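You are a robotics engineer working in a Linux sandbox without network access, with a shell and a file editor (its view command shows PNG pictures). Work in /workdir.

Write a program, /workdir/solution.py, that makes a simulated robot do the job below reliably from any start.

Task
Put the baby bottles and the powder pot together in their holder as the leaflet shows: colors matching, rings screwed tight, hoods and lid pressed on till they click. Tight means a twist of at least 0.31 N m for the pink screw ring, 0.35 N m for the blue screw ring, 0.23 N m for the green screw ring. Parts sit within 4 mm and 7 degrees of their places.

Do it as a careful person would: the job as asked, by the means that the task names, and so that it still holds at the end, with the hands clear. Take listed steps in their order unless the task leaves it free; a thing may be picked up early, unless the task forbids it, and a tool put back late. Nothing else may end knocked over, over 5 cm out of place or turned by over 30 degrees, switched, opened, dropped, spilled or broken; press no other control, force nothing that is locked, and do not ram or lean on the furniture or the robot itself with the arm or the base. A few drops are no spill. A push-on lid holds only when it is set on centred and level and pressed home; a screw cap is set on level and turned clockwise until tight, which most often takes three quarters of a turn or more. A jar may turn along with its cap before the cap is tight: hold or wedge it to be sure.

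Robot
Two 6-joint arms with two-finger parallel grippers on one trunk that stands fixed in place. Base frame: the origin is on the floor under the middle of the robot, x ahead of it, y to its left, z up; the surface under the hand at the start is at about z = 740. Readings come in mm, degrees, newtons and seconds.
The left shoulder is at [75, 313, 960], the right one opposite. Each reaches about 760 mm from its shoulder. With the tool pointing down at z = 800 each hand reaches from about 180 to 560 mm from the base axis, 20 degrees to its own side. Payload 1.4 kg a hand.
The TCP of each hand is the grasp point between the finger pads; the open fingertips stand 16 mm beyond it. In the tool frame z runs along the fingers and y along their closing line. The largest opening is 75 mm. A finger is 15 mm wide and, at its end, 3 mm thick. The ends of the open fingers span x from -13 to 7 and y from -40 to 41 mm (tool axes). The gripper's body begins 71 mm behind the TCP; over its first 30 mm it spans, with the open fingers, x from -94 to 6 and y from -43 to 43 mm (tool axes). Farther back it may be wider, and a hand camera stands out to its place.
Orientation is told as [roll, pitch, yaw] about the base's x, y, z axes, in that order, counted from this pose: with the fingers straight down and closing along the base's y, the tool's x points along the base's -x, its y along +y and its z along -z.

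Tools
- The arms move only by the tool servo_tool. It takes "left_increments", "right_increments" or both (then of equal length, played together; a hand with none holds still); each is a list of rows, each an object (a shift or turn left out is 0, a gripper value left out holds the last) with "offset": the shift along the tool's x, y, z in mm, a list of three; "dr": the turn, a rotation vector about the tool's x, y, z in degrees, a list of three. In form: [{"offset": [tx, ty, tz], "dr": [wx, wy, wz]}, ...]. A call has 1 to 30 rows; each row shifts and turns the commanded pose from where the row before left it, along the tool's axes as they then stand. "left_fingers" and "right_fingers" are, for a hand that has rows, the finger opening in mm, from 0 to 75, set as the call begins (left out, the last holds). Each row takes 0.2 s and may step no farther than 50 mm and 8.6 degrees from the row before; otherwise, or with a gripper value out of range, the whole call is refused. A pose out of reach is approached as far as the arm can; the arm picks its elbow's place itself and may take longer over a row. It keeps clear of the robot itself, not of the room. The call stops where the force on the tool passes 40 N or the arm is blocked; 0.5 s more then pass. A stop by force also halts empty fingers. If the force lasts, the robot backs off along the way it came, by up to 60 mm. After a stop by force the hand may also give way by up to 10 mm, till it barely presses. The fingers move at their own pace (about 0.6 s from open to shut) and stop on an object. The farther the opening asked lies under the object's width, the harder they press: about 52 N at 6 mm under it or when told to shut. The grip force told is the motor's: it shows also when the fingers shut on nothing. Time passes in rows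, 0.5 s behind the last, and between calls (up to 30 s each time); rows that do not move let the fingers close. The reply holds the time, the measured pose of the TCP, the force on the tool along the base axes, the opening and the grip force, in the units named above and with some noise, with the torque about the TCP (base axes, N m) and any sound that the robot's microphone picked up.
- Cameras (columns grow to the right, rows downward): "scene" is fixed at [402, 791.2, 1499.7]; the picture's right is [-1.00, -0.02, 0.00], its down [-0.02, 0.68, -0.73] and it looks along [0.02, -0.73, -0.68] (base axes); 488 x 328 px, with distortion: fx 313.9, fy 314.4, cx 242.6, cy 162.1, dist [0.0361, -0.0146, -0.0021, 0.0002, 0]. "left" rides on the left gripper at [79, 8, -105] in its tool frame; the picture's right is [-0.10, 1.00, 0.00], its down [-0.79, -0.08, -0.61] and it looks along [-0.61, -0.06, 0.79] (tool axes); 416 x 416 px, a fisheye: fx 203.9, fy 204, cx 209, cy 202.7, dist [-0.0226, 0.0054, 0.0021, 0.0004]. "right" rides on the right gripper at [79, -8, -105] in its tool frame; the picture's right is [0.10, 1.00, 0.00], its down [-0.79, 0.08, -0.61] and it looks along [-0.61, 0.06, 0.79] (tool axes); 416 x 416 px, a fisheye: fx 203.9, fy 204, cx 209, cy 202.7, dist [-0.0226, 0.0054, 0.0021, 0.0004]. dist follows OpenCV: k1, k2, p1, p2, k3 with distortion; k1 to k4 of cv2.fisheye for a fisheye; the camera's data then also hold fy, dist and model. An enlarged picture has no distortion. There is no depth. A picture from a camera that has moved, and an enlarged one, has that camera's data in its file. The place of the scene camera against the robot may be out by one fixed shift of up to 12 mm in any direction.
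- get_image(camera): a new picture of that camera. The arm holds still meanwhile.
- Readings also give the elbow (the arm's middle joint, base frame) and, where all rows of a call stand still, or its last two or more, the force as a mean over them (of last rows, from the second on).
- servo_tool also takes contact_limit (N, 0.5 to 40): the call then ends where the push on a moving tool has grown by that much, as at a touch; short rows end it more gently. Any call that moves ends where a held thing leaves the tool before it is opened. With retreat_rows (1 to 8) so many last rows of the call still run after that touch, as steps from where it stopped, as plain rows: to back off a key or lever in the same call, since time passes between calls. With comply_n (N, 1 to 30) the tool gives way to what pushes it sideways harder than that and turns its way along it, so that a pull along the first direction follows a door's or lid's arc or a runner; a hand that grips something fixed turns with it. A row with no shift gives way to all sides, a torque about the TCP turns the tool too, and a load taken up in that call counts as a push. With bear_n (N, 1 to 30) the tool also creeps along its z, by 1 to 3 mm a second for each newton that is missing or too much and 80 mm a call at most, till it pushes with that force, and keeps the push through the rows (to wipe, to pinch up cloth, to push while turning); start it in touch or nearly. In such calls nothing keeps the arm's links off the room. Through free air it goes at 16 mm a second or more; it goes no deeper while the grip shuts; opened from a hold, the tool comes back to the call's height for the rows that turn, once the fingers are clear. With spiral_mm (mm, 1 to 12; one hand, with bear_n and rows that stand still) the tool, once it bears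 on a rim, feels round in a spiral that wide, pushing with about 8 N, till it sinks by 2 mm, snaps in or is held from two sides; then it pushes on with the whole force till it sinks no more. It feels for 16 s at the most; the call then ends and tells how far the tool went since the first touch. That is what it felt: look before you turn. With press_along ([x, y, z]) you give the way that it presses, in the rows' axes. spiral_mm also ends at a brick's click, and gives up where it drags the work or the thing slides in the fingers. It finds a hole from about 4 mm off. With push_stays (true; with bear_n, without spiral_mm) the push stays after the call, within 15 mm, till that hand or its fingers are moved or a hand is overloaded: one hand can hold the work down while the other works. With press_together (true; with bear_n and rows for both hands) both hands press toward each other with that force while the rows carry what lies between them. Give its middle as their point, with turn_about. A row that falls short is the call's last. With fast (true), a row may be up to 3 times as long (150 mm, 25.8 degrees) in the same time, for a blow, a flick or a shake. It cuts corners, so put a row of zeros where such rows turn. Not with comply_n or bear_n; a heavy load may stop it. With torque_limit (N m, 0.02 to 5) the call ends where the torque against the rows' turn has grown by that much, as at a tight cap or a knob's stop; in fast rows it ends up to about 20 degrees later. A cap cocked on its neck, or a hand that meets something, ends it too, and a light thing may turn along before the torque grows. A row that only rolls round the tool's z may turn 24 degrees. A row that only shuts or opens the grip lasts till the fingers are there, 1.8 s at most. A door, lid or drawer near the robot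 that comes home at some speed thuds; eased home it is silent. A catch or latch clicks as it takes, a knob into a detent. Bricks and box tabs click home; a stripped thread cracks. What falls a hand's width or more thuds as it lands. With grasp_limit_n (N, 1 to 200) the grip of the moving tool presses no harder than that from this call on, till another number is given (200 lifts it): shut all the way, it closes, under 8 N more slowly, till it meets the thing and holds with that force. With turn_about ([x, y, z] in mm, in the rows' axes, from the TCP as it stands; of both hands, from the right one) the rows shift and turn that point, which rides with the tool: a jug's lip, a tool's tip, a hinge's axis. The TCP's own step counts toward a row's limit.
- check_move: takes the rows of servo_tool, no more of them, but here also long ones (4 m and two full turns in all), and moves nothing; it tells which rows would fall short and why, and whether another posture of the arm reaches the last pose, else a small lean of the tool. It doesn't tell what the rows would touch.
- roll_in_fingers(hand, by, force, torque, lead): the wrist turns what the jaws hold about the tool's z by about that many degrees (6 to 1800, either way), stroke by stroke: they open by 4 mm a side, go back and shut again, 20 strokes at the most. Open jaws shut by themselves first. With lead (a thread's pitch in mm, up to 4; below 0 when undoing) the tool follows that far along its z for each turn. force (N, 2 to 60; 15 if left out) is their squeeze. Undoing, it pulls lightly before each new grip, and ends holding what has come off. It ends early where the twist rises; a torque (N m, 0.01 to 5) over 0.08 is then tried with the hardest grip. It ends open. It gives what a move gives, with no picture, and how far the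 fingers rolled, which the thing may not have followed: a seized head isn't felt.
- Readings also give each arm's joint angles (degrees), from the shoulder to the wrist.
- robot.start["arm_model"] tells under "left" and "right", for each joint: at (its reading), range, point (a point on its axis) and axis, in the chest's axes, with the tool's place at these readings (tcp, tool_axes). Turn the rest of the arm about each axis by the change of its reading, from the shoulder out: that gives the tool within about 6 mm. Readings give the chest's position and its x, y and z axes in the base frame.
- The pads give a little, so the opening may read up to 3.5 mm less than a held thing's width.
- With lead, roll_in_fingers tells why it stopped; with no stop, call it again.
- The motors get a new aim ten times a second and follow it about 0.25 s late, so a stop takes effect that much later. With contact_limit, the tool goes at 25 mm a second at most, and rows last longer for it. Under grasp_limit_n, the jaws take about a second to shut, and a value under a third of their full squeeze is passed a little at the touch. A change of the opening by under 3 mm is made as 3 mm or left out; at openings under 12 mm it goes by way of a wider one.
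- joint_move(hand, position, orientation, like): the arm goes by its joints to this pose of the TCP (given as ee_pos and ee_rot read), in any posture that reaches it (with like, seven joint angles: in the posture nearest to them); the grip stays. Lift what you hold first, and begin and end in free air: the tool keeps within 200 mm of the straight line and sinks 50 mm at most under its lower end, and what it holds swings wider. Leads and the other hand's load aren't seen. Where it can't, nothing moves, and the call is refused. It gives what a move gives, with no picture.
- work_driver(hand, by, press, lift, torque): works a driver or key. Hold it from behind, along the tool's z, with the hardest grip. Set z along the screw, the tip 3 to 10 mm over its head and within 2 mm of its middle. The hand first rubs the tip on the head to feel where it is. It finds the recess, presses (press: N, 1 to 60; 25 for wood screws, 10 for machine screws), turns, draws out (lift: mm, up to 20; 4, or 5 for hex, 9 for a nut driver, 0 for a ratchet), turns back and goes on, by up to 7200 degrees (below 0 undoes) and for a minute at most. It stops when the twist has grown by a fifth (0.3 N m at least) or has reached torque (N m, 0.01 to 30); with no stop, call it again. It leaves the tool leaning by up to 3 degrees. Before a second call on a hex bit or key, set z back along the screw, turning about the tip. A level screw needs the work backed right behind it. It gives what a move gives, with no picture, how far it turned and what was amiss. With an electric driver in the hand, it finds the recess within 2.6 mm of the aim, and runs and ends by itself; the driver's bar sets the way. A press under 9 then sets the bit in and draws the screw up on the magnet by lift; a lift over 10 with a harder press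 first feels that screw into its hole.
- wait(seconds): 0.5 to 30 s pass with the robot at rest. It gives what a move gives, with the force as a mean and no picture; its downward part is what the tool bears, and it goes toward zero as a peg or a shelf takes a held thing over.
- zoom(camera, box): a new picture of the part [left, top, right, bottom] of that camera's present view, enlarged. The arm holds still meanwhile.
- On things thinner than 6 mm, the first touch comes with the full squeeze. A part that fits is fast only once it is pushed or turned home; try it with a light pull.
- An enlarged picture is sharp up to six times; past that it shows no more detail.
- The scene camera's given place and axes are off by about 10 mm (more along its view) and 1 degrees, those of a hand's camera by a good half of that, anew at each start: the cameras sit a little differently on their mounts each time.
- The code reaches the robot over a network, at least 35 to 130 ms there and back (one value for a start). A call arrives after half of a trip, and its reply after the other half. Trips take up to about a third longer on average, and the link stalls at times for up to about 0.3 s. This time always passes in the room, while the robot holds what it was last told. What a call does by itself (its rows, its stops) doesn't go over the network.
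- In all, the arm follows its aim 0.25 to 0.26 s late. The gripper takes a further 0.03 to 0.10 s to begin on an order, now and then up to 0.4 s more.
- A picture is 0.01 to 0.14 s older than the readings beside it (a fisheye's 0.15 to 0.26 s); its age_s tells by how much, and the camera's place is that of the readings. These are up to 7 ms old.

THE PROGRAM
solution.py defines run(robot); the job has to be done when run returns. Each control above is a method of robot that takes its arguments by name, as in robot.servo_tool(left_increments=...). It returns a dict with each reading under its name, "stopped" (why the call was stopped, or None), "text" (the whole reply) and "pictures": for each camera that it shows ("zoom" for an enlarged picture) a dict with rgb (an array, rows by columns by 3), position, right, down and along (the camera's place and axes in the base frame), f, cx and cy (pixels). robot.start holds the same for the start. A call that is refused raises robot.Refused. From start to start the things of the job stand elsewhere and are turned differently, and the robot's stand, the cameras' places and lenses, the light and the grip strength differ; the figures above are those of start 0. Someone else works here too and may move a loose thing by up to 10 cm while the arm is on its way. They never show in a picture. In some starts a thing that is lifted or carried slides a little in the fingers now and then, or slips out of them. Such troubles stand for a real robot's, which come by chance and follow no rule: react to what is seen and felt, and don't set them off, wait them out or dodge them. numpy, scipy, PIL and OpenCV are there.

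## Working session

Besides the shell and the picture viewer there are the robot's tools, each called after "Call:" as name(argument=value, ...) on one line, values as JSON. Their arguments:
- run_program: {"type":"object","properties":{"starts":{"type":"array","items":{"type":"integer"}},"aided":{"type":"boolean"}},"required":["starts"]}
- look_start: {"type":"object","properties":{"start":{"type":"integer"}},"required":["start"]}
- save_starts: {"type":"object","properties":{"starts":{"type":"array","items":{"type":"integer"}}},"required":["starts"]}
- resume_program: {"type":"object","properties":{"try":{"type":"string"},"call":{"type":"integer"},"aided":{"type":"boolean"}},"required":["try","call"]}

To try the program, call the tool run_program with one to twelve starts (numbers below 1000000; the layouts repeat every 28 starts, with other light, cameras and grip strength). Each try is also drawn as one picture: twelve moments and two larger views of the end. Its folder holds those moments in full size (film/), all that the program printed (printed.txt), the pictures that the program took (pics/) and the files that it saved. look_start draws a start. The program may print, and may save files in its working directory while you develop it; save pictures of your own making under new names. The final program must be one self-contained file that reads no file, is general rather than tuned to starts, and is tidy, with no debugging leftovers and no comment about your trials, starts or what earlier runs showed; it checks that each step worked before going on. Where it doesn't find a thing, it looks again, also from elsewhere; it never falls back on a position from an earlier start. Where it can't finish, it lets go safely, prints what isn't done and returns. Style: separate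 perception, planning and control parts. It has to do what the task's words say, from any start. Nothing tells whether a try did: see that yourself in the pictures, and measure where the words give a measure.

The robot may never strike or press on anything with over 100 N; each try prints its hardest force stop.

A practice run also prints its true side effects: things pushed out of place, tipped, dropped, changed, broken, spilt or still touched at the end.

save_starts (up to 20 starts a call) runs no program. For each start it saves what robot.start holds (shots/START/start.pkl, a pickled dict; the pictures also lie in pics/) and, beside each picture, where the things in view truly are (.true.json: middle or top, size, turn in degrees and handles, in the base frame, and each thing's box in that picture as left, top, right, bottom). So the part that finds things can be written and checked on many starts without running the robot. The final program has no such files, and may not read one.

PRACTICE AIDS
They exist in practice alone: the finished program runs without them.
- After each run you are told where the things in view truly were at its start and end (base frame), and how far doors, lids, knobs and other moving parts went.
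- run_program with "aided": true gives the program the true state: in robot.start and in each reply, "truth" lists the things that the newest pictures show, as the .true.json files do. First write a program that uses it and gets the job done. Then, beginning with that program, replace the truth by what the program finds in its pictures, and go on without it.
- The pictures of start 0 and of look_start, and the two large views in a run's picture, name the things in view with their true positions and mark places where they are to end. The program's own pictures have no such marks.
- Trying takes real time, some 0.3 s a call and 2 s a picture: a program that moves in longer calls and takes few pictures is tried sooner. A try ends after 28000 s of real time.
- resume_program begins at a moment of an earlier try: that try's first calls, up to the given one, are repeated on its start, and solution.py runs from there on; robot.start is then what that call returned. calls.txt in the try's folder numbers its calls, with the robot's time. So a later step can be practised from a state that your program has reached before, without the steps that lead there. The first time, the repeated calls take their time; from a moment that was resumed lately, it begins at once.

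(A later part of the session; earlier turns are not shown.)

```bash
cd /workdir; sed -n 1,275p src/h_plan.py
```

```text
# =============================================================================
# Planning
# =============================================================================

SPINS = np.arange(0.0, 360.0, 10.0)
BLOCKER_COST = 8.0
HOP_COST = 3.0
ROLLING = ("bottle", "feeder", "pot", "hood")
TWIST = 50.0
STAND_OFF = 140.0
OTHER = {"left": "right", "right": "left"}


@dataclass
class Handling:
    """How a kind of part is gripped and set in its place."""
    height: float   # of the grip on the part's axis
    depth: float    # of the grip beyond the TCP
    floor: float    # the height on the part that the fingertips stay over
    width: float
    opening: float
    force: float
    early: float    # how far over its last height it is let go
    gate: float     # how far over that it has to be centred
    lift: float     # how far over that it is clear of its stack
    leeway: float   # how far over that it may seem to be when it is in its place
    ease: float     # the lean of the tool that begins to make setting it in place harder
    leans: tuple = ((-60, 70),)
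    skew: float = 0.0   # of the fingers' closing line against the square to the part's axis
    least: float = 0.0   # the opening that the fingers shut to at most
    give: float = 4.0   # by how much the opening may differ from the width
    care: float = 1.0   # how much an awkward posture counts when it is set in its place

    def __post_init__(self):
        self.lean = np.concatenate([np.arange(low, high + 1, 2.5) for low, high in self.leans])
        lean = self.lean[:, None] + 0 * SPINS
        tip = (FINGERTIP - self.depth) * np.cos(np.radians(lean)) + 8.0 * np.abs(np.sin(np.radians(lean)))
        height = np.maximum(self.height, self.floor + tip)
        rotations = about(2, SPINS) @ about(0, self.skew) @ tool_rotation(0.0, lean)
        self.grasps = pose(height[..., None] * Z, rotations) @ pose(-self.depth * Z)


HANDLING = {
    "bottle": Handling(72.0, 8.0, 0.0, 51.3, 68, 40, 0.0, 30, 55, 12.0, 28),
    "pot": Handling(40.0, 8.0, 30.0, 51.5, 68, 40, 0.0, 30, 55, 12.0, 28),
    "vent": Handling(87.5, 8.0, 0.0, 33.5, 48, 22, 8.0, 9, 100, 5.0, 40, ((-110, 135),)),
    "teat": Handling(9.0, 10.5, 9.0, 22.4, 44, 8, 7.0, 10, 33, 5.5, 9, least=22.0, give=2.4, care=2.5),
    "ring": Handling(7.0, 10.5, 2.5, 51.3, 66, 45, 6.4, 16, 62, 6.5, 15),
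    "feeder": Handling(107.5, 8.0, 96.0, 51.3, 66, 59, 0.0, 30, 55, 12.0, 22),
    "hood": Handling(24.0, 6.0, 10.0, 50.3, 66, 40, 0.0, 13, 56, 7.5, 14, give=8.0),
    "lid": Handling(7.0, 10.5, 2.5, 51.3, 66, 59, 0.0, 13, 40, 6.0, 14),
    "well": Handling(12.0, 8.0, 5.0, 63.7, 74, 59, 0.0, 0, 45, 0.0, 45),
}
# Grips that only serve to bring a part out of a tight or a far place: a vent's tube, its head with the very
# fingertips, a ring's collar, a teat's tip, and the side of what has fallen over.
SPARE_GRIPS = {
    **{kind: [replace(HANDLING[kind], leans=((-135, -62.5), (72.5, 135)))] for kind in ROLLING},
    "vent": [Handling(48.0, 11.5, 0.0, 7.4, 24, 22, 0.0, 0, 0, 0.0, 45, ((-135, -65), (82.5, 135))),
             *(replace(HANDLING["vent"], depth=10.5, opening=45, skew=skew) for skew in (-12.0, 12.0))],
    "ring": [Handling(18.0, 12.5, 13.8, 43.0, 58, 25, 0.0, 0, 0, 0.0, 45)],
    "teat": [Handling(29.0, 11.0, 0.0, 10.0, 32, 8, 0.0, 0, 0, 0.0, 45, give=6.0)],
}
# The second hand's grip on a feeder's body while the ring is tightened.
STEADYING = Handling(42.0, 1.0, 0.0, 51.3, 75, 59, 0.0, 0, 0, 0.0, 0, ((-90, -90),))


class Mishap(Exception):
    """A step did not go as planned."""


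@dataclass
class Carry:
    """One hand takes a part and sets it down. grasp is the tool in the part's frame, end the tool's last pose."""
    hand: str
    part: Part
    handling: Handling
    lean: float
    grasp: np.ndarray
    goal: Part
    end: np.ndarray
    cost: float


@dataclass
class Hold:
    """A part in a hand. inside is its pose in tool axes now, taken the same at first, origin its former pose."""
    hand: str
    part: Part
    handling: Handling
    inside: np.ndarray
    taken: np.ndarray
    origin: np.ndarray

    @property
    def foot(self):
        return self.inside[:3, 3]

    @property
    def skin(self):
        """The load's surface in tool axes; a well stands for the whole holder."""
        offsets = WELL_OFFSETS - WELL_OFFSETS[WELL_ORDER.index(self.part.colour)] if self.part.kind == "well" else [0]
        return np.vstack([apply(self.inside, self.part.shape.skin + offset * X) for offset in offsets])


def approach_height(part):
    """How far over its grasp the open fingers are clear of a part."""
    handling = HANDLING[part.kind]
    if part.axis[2] < 0.9:
        return max(45.0, part.shape.radius + 36)
    return max(handling.lift, 45.0, part.shape.height - handling.height + 22)


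def strain(points):
    """A quick guess, for each hand, of how awkward it is to work at points on the table."""
    radius = np.array([length(flat(points - arm_base(hand))) for hand in SIDE])
    return (np.maximum(radius - 440, 0) / 90) ** 2 + (np.maximum(290 - radius, 0) / 60) ** 2


def cheapest(costs):
    return min(own.min() for own in costs.values())


def longest_run(flags):
    """First index and length of the longest run of true flags round a circle."""
    twice = np.r_[flags, flags]
    return max(((i, int(np.argmin(np.r_[twice[i:i + len(flags)], False]))) for i in range(len(flags))),
               key=lambda run: run[1])


def hands_apart(hand, tools, other_tool):
    """The gap between the two open hands, for each pose of one of them."""
    (own, own_radii), (other, other_radii) = (gripper_balls(h, WIDEST) for h in (hand, OTHER[hand]))
    distances = length(apply(tools, own)[:, :, None] - apply(other_tool, other))
    return (distances - other_radii - own_radii[:, None]).min((1, 2))


def paced(hand, route, speed):
    """Joint angles along a route, one set for each row of at most speed mm."""
    knots = np.linspace(0, len(route) - 1, 24 * (len(route) - 1) + 1)
    fine = np.stack([np.interp(knots, np.arange(len(route)), column) for column in route.T], 1)
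    poses = forward(hand, fine)
    steps = inverse(poses[:-1]) @ poses[1:]
    cost = np.maximum(length(steps[:, :3, 3]), 6.0 * length(turn_vector(steps[:, :3, :3])))
    done = np.r_[0, np.cumsum(cost + 1e-6)]
    count = int(np.ceil(done[-1] / speed))
    count += min(count - 1, 2)
    pace = np.minimum(np.minimum(np.arange(1, count + 1), np.arange(count, 0, -1)), 3.0)
    marks = np.cumsum(pace) / pace.sum() * done[-1]
    return np.stack([np.interp(marks, done, column) for column in fine.T], 1)


class Planner:
    """Chooses grasps, resting places and ways for the arms.

    site holds the wells as they are to stand, stacks the kinds of part that go into each, and failed the carries
    that went wrong, so that they are next tried in another way. grace is by how much the margins are narrowed.
    """

    def __init__(self, models, room, parts):
        self.models, self.room, self.parts = models, room, parts
        self.site, self.stacks, self.failed, self.grace = self.wells, dict(STACKS), [], 0.0
        self.front = min(part.centre[0] for part in parts)

    @property
    def wells(self):
        return [part for part in self.parts if part.kind == "well"]

    def others(self, *parts):
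        return [other for other in self.parts if other not in parts]

    def moving_with(self, part):
        return self.wells if part.kind == "well" else [part]

    def stack(self, well):
        return [well] + sorted((p for p in self.parts if p.well is well), key=lambda p: STEPS.index(p.kind))

    def later(self, part, well):
        """What will stand round a part when its turn comes."""
        step = STEPS.index(part.kind)
        stacks = [Part(kind, own.colour, pose()).seated(own) for own in self.site for kind in self.stacks[own.colour]
                  if STEPS.index(kind) < step + (own is not well)]
        return self.site + stacks + [p for p in self.others(part) if p.loose and STEPS.index(p.kind) >= step]

    def gaps(self, hand, q, opening, obstacles, load=np.zeros((0, 3))):
        """How far the arm and its load stay from the table, the robot's body, the room and each obstacle."""
        middles, radii = gripper_balls(hand, opening)
        tools, joints = self.models[hand].tool(q), arm_chain(hand, q)[1]
        forearm = joints[:, 3:4] + np.array([[0.0], [0.25], [0.5]]) * (joints[:, 2:3] - joints[:, 3:4])
        points = np.concatenate([forearm, apply(tools, np.vstack([middles, load]))], 1)
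        radii = np.r_[np.full(3, 38.0), radii, np.zeros(len(load))]
        gaps = np.full((3 + len(obstacles), len(q)), 99.0)
        gaps[0] = (points[..., 2] - TABLE - radii).min(1)
        gaps[1] = (body_distance(points) - radii)[:, 3:].min(1)
        gaps[2] = (self.room.distance(points) - radii).min(1)
        for row, part in zip(gaps[3:], obstacles):
            near = (length(points[:, ::3] - part.centre) < 150).any(1)
            row[near] = (part.shape.distance(apply(inverse(part.pose), points[near])) - radii).min(1)
        return gaps

    def rate(self, hand, tools, lift, opening, obstacles, ease, under_way=False):
        """The cost of working at each tool pose, coming down from lift mm above it; inf where that can't be.

        A plan that is under way has narrower margins, so that it need not be given up for a small correction.
        """
        grace = min(self.grace + 3.0 * under_way, 6.0)
        q, high = self.models[hand].joints(tools), self.models[hand].nearest(shifted(tools, lift * Z), 2 * grace)
        room = np.minimum(joint_room(q), joint_room(high)) + grace / 2
        fit = (room > 2.5) & (np.minimum(q[..., 2], high[..., 2]) > 21 - grace) & (np.abs(tools[..., 2, 1]) < 0.65)
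        costs = np.full(fit.shape, np.inf)
        if fit.any():
            q, gaps = q[fit], self.gaps(hand, q[fit], opening, obstacles) + grace
            price = np.r_[np.inf, np.inf, [BLOCKER_COST if part.loose else np.inf for part in obstacles]]
            leaning = (angle_between(tools[fit][:, :3, 2], -Z) / ease) ** 2 + 6 * tools[fit][:, 2, 1] ** 2
            cramped = 1.5 * ramp(room[fit], 14, 2) ** 2 + 0.3 * (q[:, 5] / 90) ** 2
            stretched = 2 * ramp(q[:, 2], 55, 21) ** 2 + 4 * ramp(q[:, 2], 40, 21) ** 2
            crowded = (2 * ramp(gaps[1:], 16, 2) ** 2 + np.where(gaps[1:] < 2, price[:, None], 0)).sum(0)
            costs[fit] = np.where(gaps[0] < max(1.5, grace - 2), np.inf, leaning + cramped + stretched + crowded)
        return costs

    def picks(self, part, obstacles, handling=None):
        """For each hand, the costs of taking the part or of setting it down there, by lean and spin."""
        handling = handling or HANDLING[part.kind]
        tools = part.frame @ handling.grasps
        askew = np.abs(SPINS % 180 - 90) * (part.kind == "well")   # the holder is best gripped along its length
        tools[:, askew > 30] = np.nan
        if part.kind == "well":
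            obstacles = obstacles + [part.at(part.pose @ pose(way * WELL_PITCH * X)) for way in (-1, 1)]
        return {hand: self.rate(hand, tools, approach_height(part), handling.opening, obstacles, 45) + (askew / 15) ** 2
                for hand in SIDE}

    def seats(self, goal, obstacles):
        handling = HANDLING[goal.kind]
        tools = shifted(goal.frame @ handling.grasps, handling.early * Z)
        blind = 4 * ramp(handling.lean, 58, 75)[:, None]   # the camera then looks past the stack
        return {hand: handling.care * self.rate(hand, tools, handling.lift, handling.opening, obstacles, handling.ease)
                + blind for hand in SIDE}

    def still_fits(self, carry):
        """Whether a carry's grasp can be taken as things now stand."""
        part, opening = carry.part, carry.handling.opening
        obstacles = [p.at(p.pose, fixed=True) for p in self.others(*self.moving_with(part))]
        tools = (part.frame @ carry.grasp)[None]
        return np.isfinite(self.rate(carry.hand, tools, 30.0, opening, obstacles, 45, True)[0])

    def stance(self, hold, goal, now):
        """The tool pose that sets a held part down at its goal, not far from the pose now; None if there is none."""
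        handling, spins = hold.handling, np.arange(0.0, 1 if goal.kind == "well" else 360, 5.0)
        tools = goal.frame @ pose(rotation=about(2, spins)) @ inverse(hold.inside)
        tips = apply(tools[0], gripper_balls(hold.hand, handling.width)[0])[:, 2].min()
        tools = shifted(tools, Z * (handling.early if goal.well else np.clip(TABLE + 2 - tips, 0, 8)))
        obstacles = [p.at(p.pose, fixed=True) for p in self.others(*self.moving_with(hold.part))]
        lift, ease = (handling.lift, handling.ease) if goal.well else (30.0, 45)
        costs = self.rate(hold.hand, tools, lift, handling.opening, obstacles, ease, True)
        costs += angle_between(tools[:, :3, 0], now[:3, 0]) / 120
        return tools[costs.argmin()] if np.isfinite(costs.min()) else None

    def refuge(self, hold, now):
        """A tool pose that puts a held part back where it was, or else on a free place of the table."""
        part = hold.part.at(hold.origin)
        back = [[part]] if part.skin[:, 2].min() < TABLE + 12 else []
        free = list(itertools.islice(self.resting_places(hold.part), 60 * part.loose))
        places = free + back if part.kind == "teat" else back + free   # a teat is best taken anew from an easy place
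        stances = (self.stance(replace(hold, inside=inside), rest, now)
                   for inside in (hold.inside, hold.taken) for ways in places for rest in ways)
        return next((tool for tool in stances if tool is not None), None)

    def touch(self, part):
        """The hand and the tool pose with which shut fingertips best rest on a part's top."""
        top = part.foot + part.shape.height * Z
        tools = pose(top, tool_rotation(SPINS, np.arange(0.0, 41.0, 5.0)[:, None])) @ pose(-FINGERTIP * Z)
        obstacles = [other for other in self.others(part) if other.well is not part.well]
        costs = {hand: self.rate(hand, tools, 30.0, 0.0, obstacles, 15) for hand in SIDE}
        hand = min(costs, key=lambda own: costs[own].min())
```

```bash
cd /workdir; sed -n 275,525p src/h_plan.py
```

```text
        hand = min(costs, key=lambda own: costs[own].min())
        if np.isinf(costs[hand].min()):
            raise Mishap("there is no room to press it")
        return hand, tools.reshape(-1, 4, 4)[costs[hand].argmin()]

    def viewpoint(self, hold, hover, top, tried):
        """A new tool pose near hover from which the camera looks down on a stack's top, past what the hand holds."""
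        model, gripper = self.models[hold.hand], gripper_blocks(hold.handling.width)
        offsets = [radius * direction(SPINS[::3]) + height * Z for radius, height in ((52, 5), (52, 40), (30, 40))]
        tools = shifted(hover, np.vstack(offsets + [5 * Z]))
        q, rim = model.joints(tools), top.centre + (top.shape.radius + 4) * direction(SPINS[::2])
        gaps = self.gaps(hold.hand, np.nan_to_num(q), hold.handling.width, self.others(hold.part), hold.skin).min(0)
        costs = 3 * ramp(joint_room(q), 8, 0) + 99 * (joint_room(q) < 0) + 20 * ramp(gaps, 16, 0) ** 2
        costs += sum(2.0 * (length((tools - tool)[:, :3, 3]) < 40) for tool in tried)
        for index, tool in enumerate(tools):
            camera = tool @ model.mount
            sight = top.centre - camera[:3, 3]
            bodies = [(block, tool) for block in gripper] + [(hold.part.shape, tool @ hold.inside)]
            askew = ((angle_between(sight, -Z) - 14) / 22) ** 2 + (angle_between(sight, camera[:3, 2]) / 45) ** 4
            costs[index] += askew + 6 * occluded(camera[:3, 3], rim, bodies).mean() + (tool - hover)[2, 3] / 60
        return tools[costs.argmin()]

    def join(self, part, picks, goal, places, handling=None):
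        """The best carry. Both ends share the lean; only for the holder they share the spin, too."""
        handling, options = handling or HANDLING[part.kind], []
        for hand in SIDE:
            rest = places[hand] if part.kind == "well" else places[hand].min(1, keepdims=True)
            total = picks[hand] + rest
            for failed in (carry for carry in self.failed if carry.part is part and carry.hand == hand):
                total = total + 1.5 * ramp(np.abs(handling.lean - failed.lean), 12, 0)[:, None]
            row, spin = np.unravel_index(total.argmin(), total.shape)
            last = spin if part.kind == "well" else places[hand][row].argmin()
            end = shifted(goal.frame @ handling.grasps[row, last], handling.early * Z * bool(goal.well))
            options.append(Carry(hand, part, handling, handling.lean[row], handling.grasps[row, spin], goal, end,
                                 total[row, spin]))
        return min(options, key=lambda carry: carry.cost)

    def resting_places(self, part, well=None, reserved=np.zeros((0, 3))):
        """Free places on the table for a part on its way to a well, the most promising first."""
        spots = np.array(box(np.arange(self.front, 620, 22.0), np.arange(-500, 501, 22.0), [TABLE]))
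        taken = np.vstack([other.skin for other in self.others(part) + self.site] + [reserved])
        margin = np.minimum(length(flat(spots[:, None] - taken)).min(1), self.room.space(spots) + 6) - part.shape.reach
        promise = ((strain(part.centre)[:, None] + 0.4 * strain(spots)).min(0) + length(spots - part.centre) / 600
                   + (strain((well or part).foot)[:, None] + strain(spots)).min(0) + 2 * ramp(margin, 70, 15) ** 2)
        lying = part.kind == "vent" or part.kind in ROLLING and abs(part.axis[2]) < 0.9
        promise[(margin < 18) | (length(flat(spots - part.centre)) < 45) & (not lying)] = np.inf
        while np.isfinite(promise.min()):
            spot = spots[promise.argmin()]
            promise[length(spots - spot) < 40] = np.inf
            ways = [part.at(resting_pose(spot - part.shape.centre[2] * direction(azimuth), azimuth,
                                         *(FALLEN_RESTS | USUAL_RESTS)[part.kind][0]))
                    for azimuth in SPINS[::2] if lying]
            yield [part.at(pose(spot))][:part.kind != "vent"] + [
                way for way in ways
                if self.room.space(way.skin).min() > 10 and length(flat(way.skin[:, None] - taken)).min() > 14]

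    def hop(self, part, reserved=np.zeros((0, 3))):
        """The carry to a resting place from which the part gets to its well best, at the cost of both."""
        well, others = self.well_for(part), self.others(part)
        grips = [(handling, self.picks(part, others, handling))
                 for handling in [HANDLING[part.kind]] + SPARE_GRIPS.get(part.kind, [])]
        handling, picks = min(grips, key=lambda grip: cheapest(grip[1]) + 3 * (grip is not grips[0]))
        later, goal = self.later(part, well), part.seated(well)
        seats, options = self.seats(goal, later), []
        for ways in itertools.islice(self.resting_places(part, well, reserved), 50 * np.isfinite(cheapest(picks))):
            for rest in ways:
                carry = self.join(part, picks, rest, self.picks(rest, others, handling), handling)
                if np.isfinite(carry.cost):
                    carry.cost += min(self.join(rest, self.picks(rest, later), goal, seats).cost, 15.0)
                    options.append(carry)
            if len(options) >= (10 if part.axis[2] > 0.9 and part.kind != "vent" else 40):
                break
        return min(options, key=lambda carry: carry.cost, default=None)

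    def well_for(self, part):
        """The well that a loose part is meant for: the one it is over, or else by its rank from right to left."""
        alike = sorted((p for p in self.parts if p.loose and p.name == part.name), key=lambda p: p.centre[1])
        filled = [p.well.colour for p in self.parts if p.kind == part.kind and p.well]
        colours = [c for c in WELL_ORDER if (part.kind, part.colour) in kit({c: self.stacks[c]}) and c not in filled]
        wells = sorted((well for well in self.site if well.colour in colours), key=lambda well: well.foot[1])
        under = [w for w in wells if length(flat(w.foot - part.centre)) < 22 and part.centre[2] > TABLE + 70]
        return (under + [wells[alike.index(part)]])[0]

    def unblocked(self, carry, depth=0):
        """The carry itself or, where a loose part is in its way, the carry that takes that one aside."""
        if carry is None or not np.isfinite(carry.cost) or depth > 3:
            raise Mishap("there is no way to take it")
        obstacles = [part for part in self.others(carry.part) if part.loose]
        tools = np.array([carry.part.frame @ carry.grasp, carry.end])
        opening = carry.handling.opening
        gaps = self.gaps(carry.hand, self.models[carry.hand].joints(tools), opening, obstacles)[3:].min(1)
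        if gaps.min(initial=99) >= 2:
            return carry
        blocker = obstacles[gaps.argmin()]
        reserved = apply(tools, gripper_balls(carry.hand, opening)[0]).reshape(-1, 3)
        return self.unblocked(self.hop(blocker, reserved), depth + 1)

    def somehow(self, plan, *arguments):
        """What a way of planning yields, with narrower margins if nothing else helps."""
        for grace in (0.0, 2.5, 5.0):
            self.grace = grace
            with suppress(Mishap):
                return plan(*arguments)
        raise Mishap("there is no way to take it")

    def next_carry(self, part, hops):
        """The next carry on a loose part's way into the holder; hops tells how many it has had."""
        well, others = self.well_for(part), self.others(part)
        picks, goal = self.picks(part, others), part.seated(well)
        carry = self.join(part, picks, goal, self.seats(goal, others))
        if carry.cost > HOP_COST * (1 + hops) + cheapest(picks) or np.isinf(carry.cost):
            hop = self.hop(part)
            if hop and hop.cost + HOP_COST * (1 + hops) < carry.cost:
                carry = hop
        return self.unblocked(carry)

    def rescue(self):
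        """A carry that brings out a part which could not be taken once the holder is filled, if there is one."""
        for part in (p for p in self.parts if p.loose):
            well = self.well_for(part)
            later = cheapest(self.picks(part, self.later(part, well)))
            if later > 5 and later > 2 + cheapest(self.picks(part, self.others(part))):
                return self.unblocked(self.hop(part))
        return None

    def site_costs(self, feet):
        """For holders whose wells stand at the given feet, a guess of what the job would cost."""
        radius = np.array([length(flat(feet - arm_base(hand))) for hand in SIDE])
        screwing = ((np.maximum(radius - 440, 0) / 45) ** 2 + (np.maximum(290 - radius, 0) / 30) ** 2).min(0)
        costs = screwing[:, :3].sum(1) + 3 * (ramp(self.room.distance(feet + 60 * Z), 130, 50) ** 2).sum(1)
        for part in (p for p in self.parts if p.loose):
            there = strain(feet[:, WELL_ORDER.index(self.well_for(part).colour)])
            direct = (np.maximum(strain(part.centre)[:, None], there) + 2 * there).min(0)
            costs += np.minimum(direct, HOP_COST + strain(part.centre).min() + 2 * there.min(0))
            gap = length(flat(feet[:, :, None] - part.skin[::3])).min((1, 2)) - 50
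            costs += HOP_COST * np.where(gap < 6, 1.0, 0.2 * ramp(gap, 50, 6))
        return costs

    def holder_carry(self):
        """Chooses where the holder is to stand and tells the next carry toward that; none if it stands well."""
        wells = self.site = self.wells
        poses = np.array(box(np.arange(self.front, 540, 15.0), np.arange(-300, 301, 20.0), np.arange(-180, 180, 10.0)))
        feet = flat(poses)[:, None] + WELL_OFFSETS[:, None] * direction(poses[:, 2:]) + wells[0].foot[2] * Z
        swing = np.abs(wrap(poses[:, 2] - heading(wells[0].pose[:3, 0])))
        keep = (self.room.space(feet).min(1) > 48) & (swing < 115) & (feet[..., 0].min(1) >= self.front)
        costs = self.site_costs(feet[keep]) + 2 * HOP_COST + swing[keep] / 60
        staying = self.site_costs(np.array([[well.foot for well in wells]]))[0]
        picks = {index: self.picks(wells[index], self.others(*wells)) for index in (1, 2)}
        for place in poses[keep][np.argsort(costs)[:min(200, np.sum(costs < staying))]]:
            site = holder_wells(flat(place), place[2])
            in_way = [part for part in self.others(*wells)
                      if min(length(flat(part.skin - well.foot)).min() for well in site) < 56]
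            rest = [part for part in self.others(*wells, *in_way)]
            carry = min((self.join(wells[i], picks[i], site[i], self.picks(site[i], rest)) for i in picks),
                        key=lambda option: option.cost)
            if np.isfinite(carry.cost):
                self.site = site
                if not in_way:
                    return self.unblocked(carry)
                return self.unblocked(self.hop(in_way[0]))
        if staying > costs.min(initial=np.inf) + 25:
            raise Mishap("the holder is out of reach")
        return None

    @staticmethod
    def detours(start, goal):
        """Ways between two sets of joint angles, from the straight one to those that rise or draw the arm in."""
        up = np.array([0, -1, 0, 1, 0, 0])
        rises = sorted(itertools.product((0, 6, 13, 22), repeat=2), key=sum)
        for first, second in rises:
            yield [start + first * up, goal + second * up]
        for drawn_in in ([10, 90, 70], [-8, 85, 80]):
            for first, second in rises:
                middle = [np.r_[q[0], drawn_in, 90, q[5]] for q in (start, goal)]
                yield [start + first * up, *middle, goal + second * up]

    def route(self, hand, start, goal, opening, obstacles, load, upright=None):
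        """Joint angles on the clearest way through the air. upright is an axis of the tool that has to stay so."""
        model, best = self.models[hand], (-np.inf, None)
        for knots in self.detours(start, goal):
            knots = np.clip(knots, JOINT_MIN + 1, JOINT_MAX - 1)
            path = np.vstack([start, paced(hand, np.vstack([start, knots, goal]), 20.0)])
            tools = model.tool(path)
            if upright is not None:
                level = model.joints(turned(tools, align(tools[:, :3, :3] @ upright, Z), tools[:, :3, 3]))[1:-1]
                path[1:-1] = np.where(joint_room(level)[:, None] > 0, level, path[1:-1])
            gaps = self.gaps(hand, path, opening, obstacles, load)
            gone = np.r_[0, np.cumsum(length(np.diff(tools[:, :3, 3], axis=0)))]
            wanted = np.minimum(gaps[:, :1] + 0.1 * gone, gaps[:, -1:] + 0.1 * (gone[-1] - gone)).clip(max=25)
            score = (gaps - wanted).min() + 3
            if score > best[0] + 1:
                best = (score, path[1:])
            if score >= 0:
                break
        return best[1]

    def stroke(self, ring, hands=SIDE):
        """The hand and the tool poses of the best clockwise stroke round a ring."""
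        handling, options = HANDLING["ring"], []
        tools = ring.frame @ handling.grasps[np.isin(handling.lean, np.arange(0, 46, 5))]
        obstacles = [part for part in self.others(ring) if part.well is not ring.well]
        for hand in hands:
            for row, costs in zip(tools, self.rate(hand, tools, 50.0, handling.opening, obstacles, 20)):
                first, count = longest_run(costs < min(costs.min() + 3, BLOCKER_COST))
                run = (first + np.arange(count))[::-1][:19] % len(SPINS)
                if count > 4:
                    options.append((600 / (10 * len(run) - 10) + costs[run].mean(), hand, row[run]))
        if not options:
            raise Mishap("there is no room to turn it")
        return min(options, key=lambda option: option[0])[1:]

    def lifting(self, feeder):
        """The carry that takes a feeder out of its well and back into it."""
        others = self.others(feeder)
        return self.unblocked(self.join(feeder, self.picks(feeder, others), feeder, self.seats(feeder, others)))

    def margins(self, hand, tools, obstacles, load=np.zeros((0, 3))):
        """For each pose of the open hand, the lesser of the degrees left to its joints and of the mm left round it."""
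        q = self.models[hand].joints(tools)
        room = np.minimum(joint_room(q), np.nan_to_num(q[:, 2]) - 21)
        fit = room > 0
        if fit.any():
            room[fit] = np.minimum(room[fit], self.gaps(hand, q[fit], WIDEST, obstacles, load).min(0) - 15)
        return room

    def meeting(self, hold):
        """Where in the air a held feeder is best twisted: the pose of the tool that holds it and that of the other.

        The feeder leans toward the side of the hand on its ring, so that both hands come from above.
        """
        helper, obstacles, count = OTHER[hold.hand], self.others(hold.part), len(SPINS)
        grips, holds = pose(rotation=about(2, SPINS)) @ inverse(hold.inside), STEADYING.grasps[0]
        swept = (np.arange(count)[:, None] - np.arange(int(TWIST / 10) + 1)) % count
        apart = hands_apart(hold.hand, grips, holds[0])[swept].min(-1)
        apart = apart[(np.arange(count) - np.arange(count)[:, None]) % count]
        options = []
        for x, y, z, azimuth in itertools.product((340, 390), (-40, 40), (930, 985, 1040), (105, 125)):
            frame = pose([x, y, z], about(2, SIDE[hold.hand] * azimuth) @ about(1, 45)) @ pose(-hold.part.shape.centre)
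            twisting = self.margins(hold.hand, frame @ grips, obstacles, hold.skin)[swept].min(-1)
            steadying = np.min([self.margins(helper, frame @ holds @ pose(-back * Z), obstacles) + back / 20
                                for back in (0, STAND_OFF / 2, STAND_OFF)], 0)
            scores = np.minimum(np.minimum(steadying[:, None], twisting), apart - 12)
            spin, own = np.unravel_index(scores.argmax(), scores.shape)
            if scores.max() > 2:
                options.append((min(scores.max(), 14) - z / 40, frame @ grips[own], frame @ holds[spin]))
        if not options:
            raise Mishap("there is no room for both hands")
        return max(options, key=lambda option: option[0])[1:]
```

```bash
cd /workdir; sed -n 1,200p runs/062_start123/log.txt | cut -c1-220 | tail -50; cat runs/062_start123/joints.txt | cut -c1-330 | tail -30
```

```text
   0.0 #0  take_stock
  43.4 #39  take R Carry(right blue ring@[ 782.4 -264.5  755. ]/0 SPARE lean 55 -> rest [411. 270. 755.] lean 55 cost 10.6)
  79.5 #42    ~ review pic22 moved ['blue ring [14. -9.  9.]']
  79.5 #43    ~ judge pic23 Sight 0.90 blue ring@[ 794.2 -273.1  765. ]/0 d[-2.2  0.1  1. ] [blue screw ring [781.0, -265.0, 751.0] yaw 176.0 tilt 0 z[740.0, 761.0]]
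  79.5 #43    take -> False 
  79.5 #43  take R Carry(right blue ring@[ 794.2 -273.1  765. ]/0 SPARE lean 60 -> rest [455.  94. 755.] lean 60 cost 9.4)
  89.7 #46    ~ judge pic25 Sight 0.92 blue ring@[ 791.2 -271.   764.1]/0 d[-3.   2.1 -0.9] [blue screw ring [781.0, -265.0, 751.0] yaw 176.0 tilt 0 z[740.0, 761.0]]
  99.4 #52    DESC [ 2.  -1.6  4.5] q3 38 droop [-0.   1.3  0.5  0.3 -0.   0. ] calls 6 grace 2.5
  99.4 #53    ~ judge pic26 Sight 0.87 blue ring@[ 789.7 -269.4  760.2]/0 d[-1.5  1.6 -3.9] [blue screw ring [781.0, -265.0, 751.0] yaw 176.0 tilt 0 z[740.0, 761.0]]
  99.4 #53    FAR open pic26 Sight 0.87 blue ring@[ 789.7 -269.4  760.2]/0 foot in tool [28.   3.8 24.9] planned [24.   1.9 24. ] w 58.1 q [ 1.3 80.5 38.4 -2.4 84.6  1.1]
 104.1 #54    . r 6 grasp_limit_n=25 right_fingers=0.0 T[ 781.9 -274.6  781.4] yaw 10 lean 61 F [-0.28, 0.2, 6.27] M [-0.14, 0.87, 0.02] w 0.0 gf 32.9   
 104.1 #55    ~ judge pic27 Sight 0.91 blue ring@[ 789.2 -269.5  759.6]/0 d[-2.   1.4 -4.5] [blue screw ring [781.0, -265.0, 751.0] yaw 176.0 tilt 0 z[740.0, 761.0]]
 104.1 #55    FAR shut pic27 Sight 0.91 blue ring@[ 789.2 -269.5  759.6]/0 foot in tool [28.1  3.7 25.1] planned [23.3  2.  24.4] w 0.0 q [ 1.3 80.3 38.9 -2.7 84.5  1.1]
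 107.3 #57    MISHAP the fingers did not get hold of it
 107.3 #57  let_go
 108.9 #58  take R Carry(right blue ring@[ 791.2 -271.   764.1]/0 SPARE lean 58 -> rest [411. 270. 755.] lean 58 cost 11.9)
 113.9 #61    ~ judge pic29 Sight 0.91 blue ring@[ 794.4 -273.4  767.1]/0 d[-0.5  0.   6.4] [blue screw ring [781.0, -265.0, 751.0] yaw 176.0 tilt 0 z[740.0, 761.0]]
 122.9 #66    DESC [-0.5 -2.2 -1.9] q3 19 droop [ 0.   0.4 -0.5  0.3  0.   0. ] calls 5 grace 0.0
 122.9 #67    ~ judge pic30 Sight 0.80 blue ring@[ 796.8 -273.1  765.2]/0 d[ 2.4  0.3 -1.9] [blue screw ring [781.0, -265.0, 751.0] yaw 176.0 tilt 0 z[740.0, 761.0]]
 122.9 #67    ~ judge pic30 Sight 0.80 blue ring@[ 796.8 -273.1  765.2]/0 d[-0. -0. -0.] [blue screw ring [781.0, -265.0, 751.0] yaw 176.0 tilt 0 z[740.0, 761.0]]
 122.9 #67    ~ judge pic30 Sight 0.80 blue ring@[ 796.8 -273.1  765.2]/0 d[8.8 2.4 0.3] [blue screw ring [781.0, -265.0, 751.0] yaw 176.0 tilt 0 z[740.0, 761.0]]
 122.9 #67    ~ judge pic30 Sight 0.81 blue ring@[ 796.8 -273.1  765.2]/0 d[17.6  4.8  0.6] [blue screw ring [781.0, -265.0, 751.0] yaw 176.0 tilt 0 z[740.0, 761.0]]
 122.9 #67    ~ judge pic30 Sight 0.79 blue ring@[ 796.8 -273.1  765.2]/0 d[-8.8 -2.4 -0.3] [blue screw ring [781.0, -265.0, 751.0] yaw 176.0 tilt 0 z[740.0, 761.0]]
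 122.9 #67    FAR open pic30 Sight 0.80 blue ring@[ 796.8 -273.1  765.2]/0 foot in tool [16.5  1.9 27.1] planned [16.2  2.  24. ] w 58.3 q [ 1.2 89.  19.  12.  84.6  0.6]
 125.8 #68    . r 6 grasp_limit_n=25 right_fingers=0.0 T[ 783.9 -276.3  779.9] yaw 9 lean 57 F [-1.3, -0.34, 0.93] M [0.01, -0.02, 0.0] w 43.5 gf 21.5   
 125.8 #69    ~ judge pic31 Sight 0.83 blue ring@[ 795.8 -274.3  767.5]/0 d[ 1.4 -0.9  0.4] [blue screw ring [780.0, -265.0, 753.0] yaw 176.0 tilt 0 z[742.0, 764.0]]
 125.8 #69    FAR shut pic31 Sight 0.83 blue ring@[ 795.8 -274.3  767.5]/0 foot in tool [16.6 -0.1 25.1] planned [17.5  1.  24.3] w 43.5 q [ 1.3 89.1 18.5 12.3 84.8  0.6]
 127.5 #70    take -> True 
 127.5 #70  relay R blue ring@[410.8 270.  755. ]/0
 135.7 #73    ~ review pic32 moved ['yellow lid [52. 36.  0.]', 'pink hood [69. 92.  0.]', 'green bottle [-67. -13.   0.]']
 135.7 #73    look_at_held R
 135.7 #74      ~ fit_tilted pic33 blue ring@[415.3 270.7 798.1]/2 d[5.  4.2 1.1] score 0.75 [blue screw ring [417.0, 268.0, 787.0] yaw -178.0 tilt 4 z[774.0, 800.0]]
 135.7 #74      look_at_held -> None inside [13.3  1.2 28.7] axis [-86.  -1. -52.]
 140.8 #77    . push r 5 T[399.5 261.9 773.2] yaw 29 lean 60 F [-1.0, -2.3, 5.7] w 42.7  
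 142.6 #78    . push r 0 T[400.  261.3 773.4] yaw 29 lean 60 F [-0.8, -2.2, 0.4] w 42.7  
34 right move 11 1 -27.694 27.899 62.69 65.899 87.78 64.766 -27.976 28.267 62.482 65.915 87.353 65.408 -1.0 1.0 -1.0 1.0 -1.0 1.0 -35.094 3.169 92.433 70.334 89.898 0.003 -35.295 2.373 93.061 70.661 90.384 -0.568 -1.0 -1.0 1.0 1.0 1.0 -1.0 -0.029 -0.14 0.015 -0.031 0.008 0.02 0.266 0.699 0.524 0.426 0.376 0.588
37 left move 15 1 35.208 3.179 92.143 70.769 90.087 0.3 35.348 2.48 92.913 70.852 89.644 0.482 1.0 -1.0 1.0 1.0 -1.0 1.0 10.416 -8.412 107.594 72.589 88.505 60.413 9.983 -8.655 107.969 73.017 88.273 60.779 -1.0 -1.0 1.0 1.0 -1.0 1.0 -0.013 0.021 -0.066 -0.055 -0.023 -0.037 0.299 0.743 0.57 0.491 0.359 0.429
37 right move 15 1 -35.094 3.169 92.433 70.334 89.898 0.003 -35.295 2.373 93.061 70.661 90.384 -0.568 -1.0 -1.0 1.0 1.0 1.0 -1.0 -10.433 -8.252 107.489 72.451 91.39 -60.477 -10.059 -8.76 108.031 72.957 91.759 -60.957 1.0 -1.0 1.0 1.0 1.0 -1.0 -0.015 -0.134 0.028 -0.041 0.024 0.02 0.252 0.692 0.538 0.416 0.391 0.589
40 left move 9 1 10.416 -8.412 107.594 72.589 88.505 60.413 9.983 -8.655 107.969 73.017 88.273 60.779 -1.0 -1.0 1.0 1.0 -1.0 1.0 -41.623 4.753 95.951 82.035 90.51 -4.011 -41.717 5.276 94.816 83.101 90.982 -4.32 -1.0 1.0 -1.0 1.0 1.0 -1.0 -0.031 0.093 -0.085 -0.057 -0.001 -0.041 0.317 0.671 0.551 0.49 0.336 0.425
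41 right move 15 1 -10.304 -8.423 107.807 72.516 91.501 -60.509 -10.059 -8.76 108.031 72.957 91.759 -60.957 1.0 -1.0 1.0 1.0 1.0 -1.0 1.981 79.837 23.424 18.806 85.586 0.793 2.43 79.308 26.026 16.311 85.314 1.479 1.0 1.0 -1.0 -1.0 -1.0 1.0 0.005 -0.086 0.024 -0.021 0.017 0.033 0.272 0.644 0.534 0.436 0.384 0.575
44 right move 1 1 1.981 79.837 23.424 18.806 85.586 0.793 2.43 79.308 26.026 16.311 85.314 1.479 1.0 1.0 -1.0 -1.0 -1.0 1.0 1.208 77.663 31.706 8.819 84.4 1.198 0.858 75.467 33.673 7.075 84.079 1.605 -1.0 -1.0 1.0 -1.0 -1.0 1.0 0.031 -0.206 0.144 -0.141 0.031 0.045 0.298 0.524 0.414 0.556 0.37 0.587
47 right move 7 1 1.208 77.663 31.706 8.819 84.4 1.198 0.858 75.467 33.673 7.075 84.079 1.605 -1.0 -1.0 1.0 -1.0 -1.0 1.0 1.589 78.205 39.01 -0.501 84.808 1.11 1.688 79.233 39.637 -1.628 85.018 1.106 1.0 1.0 1.0 -1.0 1.0 0.0 0.019 -0.326 0.264 -0.261 0.034 0.011 0.31 0.644 0.534 0.676 0.367 0.553
48 right move 8 1 1.589 78.205 39.01 -0.501 84.808 1.11 1.688 79.233 39.637 -1.628 85.018 1.106 1.0 1.0 1.0 -1.0 1.0 0.709 1.128 80.043 38.998 -2.782 84.48 1.114 0.912 81.709 38.082 -3.22 84.155 1.11 -1.0 1.0 -1.0 -1.0 -1.0 0.0 -0.177 0.277 0.119 -0.423 -0.129 0.011 0.276 0.751 0.508 0.704 0.339 0.553
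49 right move 5 1 1.128 80.043 38.998 -2.782 84.48 1.114 0.912 81.709 38.082 -3.22 84.155 1.11 -1.0 1.0 -1.0 -1.0 -1.0 0.722 1.431 80.469 38.18 -2.226 84.624 1.119 1.629 82.347 37.555 -1.33 84.932 1.11 1.0 1.0 -1.0 1.0 1.0 0.0 0.024 0.819 -0.329 0.162 -0.008 0.011 0.24 0.846 0.587 0.601 0.317 0.553
50 right move 3 1 1.431 80.469 38.18 -2.226 84.624 1.119 1.629 82.347 37.555 -1.33 84.932 1.11 1.0 1.0 -1.0 1.0 1.0 0.737 1.334 80.554 38.121 -2.098 84.619 1.12 1.332 82.559 38.934 -1.198 84.613 1.11 0.0 1.0 1.0 1.0 0.0 0.0 -0.032 1.0 -0.082 0.275 -0.01 0.011 0.23 0.878 0.544 0.621 0.317 0.553
51 right move 3 1 1.334 80.554 38.121 -2.098 84.619 1.12 1.332 82.559 38.934 -1.198 84.613 1.11 0.68 1.0 1.0 1.0 0.983 0.743 1.319 80.537 38.177 -2.135 84.619 1.116 1.332 82.687 39.284 -1.815 84.613 1.11 0.0 1.0 1.0 0.0 0.0 0.0 -0.032 1.108 0.216 0.279 -0.01 0.011 0.23 0.897 0.596 0.621 0.317 0.553
52 right move 3 1 1.319 80.537 38.177 -2.135 84.619 1.116 1.332 82.687 39.284 -1.815 84.613 1.11 0.628 1.0 1.0 0.876 0.983 0.728 1.327 80.5 38.399 -2.406 84.617 1.117 1.332 82.831 39.579 -1.815 84.613 1.11 0.0 1.0 1.0 0.0 0.0 0.0 -0.032 1.231 0.467 0.279 -0.01 0.011 0.23 0.919 0.64 0.621 0.317 0.553
54 right hold 6 1 1.327 80.5 38.399 -2.406 84.617 1.117 1.332 82.831 39.579 -1.815 84.613 1.11 0.654 1.0 1.0 -0.027 0.977 0.73 1.257 80.251 38.902 -2.706 84.508 1.101 1.332 82.831 39.579 -1.815 84.613 1.11 0.0 1.0 1.0 0.0 0.0 0.0 -0.032 1.258 0.478 0.279 -0.01 0.011 0.23 0.946 0.651 0.621 0.317 0.553
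56 right hold 2 1 1.257 80.251 38.902 -2.706 84.508 1.101 1.332 82.831 39.579 -1.815 84.613 1.11 0.422 0.171 1.0 -1.0 0.614 0.678 1.303 80.25 38.883 -2.713 84.612 1.109 1.332 82.831 39.579 -1.815 84.613 1.11 0.0 1.0 1.0 0.0 0.0 0.0 -0.032 1.258 0.478 0.279 -0.01 0.011 0.23 0.946 0.651 0.621 0.317 0.553
57 right move 5 1 1.303 80.25 38.883 -2.713 84.612 1.109 1.332 82.831 39.579 -1.815 84.613 1.11 0.576 0.167 0.938 -1.0 0.959 0.704 1.166 76.221 36.398 5.883 84.503 1.093 1.151 74.425 36.847 6.215 84.521 1.063 0.0 -1.0 -1.0 1.0 0.0 0.0 -0.032 1.258 0.478 0.279 -0.01 0.011 0.23 0.946 0.651 0.621 0.317 0.553
58 right move 5 1 1.166 76.221 36.398 5.883 84.503 1.093 1.151 74.425 36.847 6.215 84.521 1.063 0.117 -1.0 -1.0 1.0 0.594 0.651 1.014 72.759 29.786 15.409 84.513 1.1 1.09 72.604 28.106 16.801 84.437 1.051 0.0 -1.0 -1.0 1.0 0.0 0.0 -0.032 -0.73 1.007 -0.204 -0.01 0.011 0.23 1.066 0.558 0.536 0.317 0.553
59 right move 3 1 1.014 72.759 29.786 15.409 84.513 1.1 1.09 72.604 28.106 16.801 84.437 1.051 -0.389 -1.0 -1.0 1.0 0.629 0.675 1.203 79.897 24.204 16.0 84.693 0.479 1.622 81.596 22.339 17.1 85.183 0.236 1.0 1.0 -1.0 1.0 1.0 -1.0 -0.032 0.791 -1.002 0.737 -0.01 0.011 0.23 0.946 0.678 0.656 0.317 0.553
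62 right move 8 1 1.203 79.897 24.204 16.0 84.693 0.479 1.622 81.596 22.339 17.1 85.183 0.236 1.0 1.0 -1.0 1.0 1.0 -1.0 1.082 86.878 21.01 12.327 84.631 1.102 1.21 87.751 21.36 11.972 84.716 1.222 0.0 1.0 1.0 -1.0 0.0 1.0 0.001 0.785 -1.03 0.693 0.018 0.056 0.264 0.941 0.706 0.612 0.344 0.508
63 right move 5 1 1.082 86.878 21.01 12.327 84.631 1.102 1.21 87.751 21.36 11.972 84.716 1.222 0.597 1.0 1.0 -1.0 0.793 1.0 1.192 90.166 17.364 12.769 84.681 0.524 1.48 89.362 21.249 10.471 84.721 0.209 1.0 1.0 1.0 -1.0 0.0 -1.0 0.001 0.785 -1.03 0.693 0.018 0.056 0.264 0.941 0.706 0.612 0.344 0.508
65 right move 7 1 1.15 89.819 18.009 12.501 84.691 0.595 1.179 91.055 15.514 13.775 84.631 0.548 0.858 -0.157 1.0 -1.0 0.995 -0.762 1.088 88.626 19.134 11.432 84.676 0.59 1.216 88.969 20.353 11.349 84.712 0.689 0.0 1.0 -1.0 1.0 0.0 0.0 0.0 0.393 -0.515 0.346 0.009 0.028 0.264 0.941 0.706 0.612 0.344 0.508
66 right move 7 1 1.088 88.626 19.134 11.432 84.676 0.59 1.216 88.969 20.353 11.349 84.712 0.689 0.653 1.0 -1.0 1.0 0.944 -0.78 1.171 89.009 19.017 12.02 84.608 0.595 1.48 88.969 20.353 11.349 84.712 0.689 1.0 1.0 -1.0 1.0 0.0 0.0 0.0 0.393 -0.515 0.346 0.009 0.028 0.264 0.941 0.706 0.612 0.344 0.508
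68 right hold 6 1 1.171 89.009 19.017 12.02 84.608 0.595 1.48 88.969 20.353 11.349 84.712 0.689 1.0 1.0 -1.0 1.0 0.718 -0.763 1.296 89.137 18.526 12.312 84.776 0.598 1.48 88.969 20.353 11.349 84.712 0.689 1.0 1.0 -1.0 1.0 0.0 0.0 0.0 0.393 -0.515 0.346 0.009 0.028 0.264 0.941 0.706 0.612 0.344 0.508
70 right move 5 1 1.296 89.137 18.526 12.312 84.776 0.598 1.48 88.969 20.353 11.349 84.712 0.689 1.0 1.0 -1.0 1.0 1.0 -0.752 1.093 79.047 27.576 12.301 84.817 0.593 0.837 77.394 28.804 11.076 84.675 0.7 -1.0 -1.0 1.0 -1.0 0.0 0.0 0.0 0.393 -0.515 0.346 0.009 0.028 0.264 0.941 0.706 0.612 0.344 0.508
72 right move 34 1 1.093 79.047 27.576 12.301 84.817 0.593 0.837 77.394 28.804 11.076 84.675 0.7 -1.0 -1.0 1.0 -1.0 1.0 -0.769 66.506 64.539 58.525 2.73 121.624 28.197 66.739 65.29 58.763 1.602 122.037 28.435 1.0 1.0 1.0 -1.0 1.0 1.0 0.006 -0.593 0.403 -0.493 0.009 0.028 0.263 1.061 0.826 0.732 0.344 0.508
75 right move 1 1 66.506 64.539 58.525 2.73 121.624 28.197 66.739 65.29 58.763 1.602 122.037 28.435 1.0 1.0 1.0 -1.0 1.0 1.0 67.081 63.477 63.698 -2.895 122.837 27.202 67.358 61.61 64.439 -4.213 123.363 26.777 1.0 -1.0 1.0 -1.0 1.0 -1.0 0.001 -0.551 0.283 -0.478 0.018 -0.017 0.257 1.103 0.706 0.718 0.353 0.464
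76 right move 5 1 67.081 63.477 63.698 -2.895 122.837 27.202 67.358 61.61 64.439 -4.213 123.363 26.777 1.0 -1.0 1.0 -1.0 1.0 -1.0 67.079 67.582 63.317 -7.704 123.395 27.288 67.152 68.372 63.054 -8.822 123.448 27.283 0.0 1.0 -1.0 -1.0 1.0 0.0 0.004 -0.583 0.245 -0.497 0.041 -0.009 0.26 1.135 0.668 0.736 0.377 0.455
77 right exert 6 0 67.079 67.582 63.317 -7.704 123.395 27.288 67.152 68.372 63.054 -8.822 123.448 27.283 0.991 1.0 -1.0 -1.0 1.0 -0.712 67.093 67.78 63.085 -8.035 123.096 27.306 67.152 70.901 64.657 -3.116 122.007 27.043 0.0 1.0 -1.0 -1.0 1.0 0.0 0.004 -0.547 0.27 -0.48 -0.014 -0.009 0.26 1.171 0.644 0.719 0.322 0.455
78 right exert 6 1 67.093 67.78 63.085 -8.035 123.096 27.306 67.152 70.901 64.657 -3.116 122.007 27.043 1.0 1.0 -1.0 -1.0 0.002 -0.653 67.08 67.801 62.973 -7.819 123.362 27.113 67.152 68.364 63.048 -8.869 123.418 27.295 0.0 1.0 -1.0 -1.0 1.0 0.0 0.004 -0.547 0.27 -0.48 -0.014 -0.009 0.26 1.171 0.644 0.719 0.322 0.455
79 right hold 2 1 67.08 67.801 62.973 -7.819 123.362 27.113 67.152 68.364 63.048 -8.869 123.418 27.295 0.96 1.0 -1.0 -0.282 0.888 -1.0 67.057 67.814 62.956 -7.938 123.366 27.109 67.152 68.364 63.048 -8.869 123.418 27.295 0.0 1.0 -1.0 -1.0 1.0 0.0 0.004 -0.547 0.27 -0.48 -0.014 -0.009 0.26 1.171 0.644 0.719 0.322 0.455
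80 right move 5 1 67.057 67.814 62.956 -7.938 123.366 27.109 67.152 68.364 63.048 -8.869 123.418 27.295 0.882 1.0 -1.0 -0.677 0.903 -1.0 66.87 60.618 62.069 -0.519 123.325 27.01 66.579 59.061 61.513 0.404 123.234 27.104 -1.0 -1.0 -1.0 1.0 0.0 0.0 0.004 -0.547 0.27 -0.48 -0.014 -0.009 0.26 1.171 0.644 0.719 0.322 0.455
```

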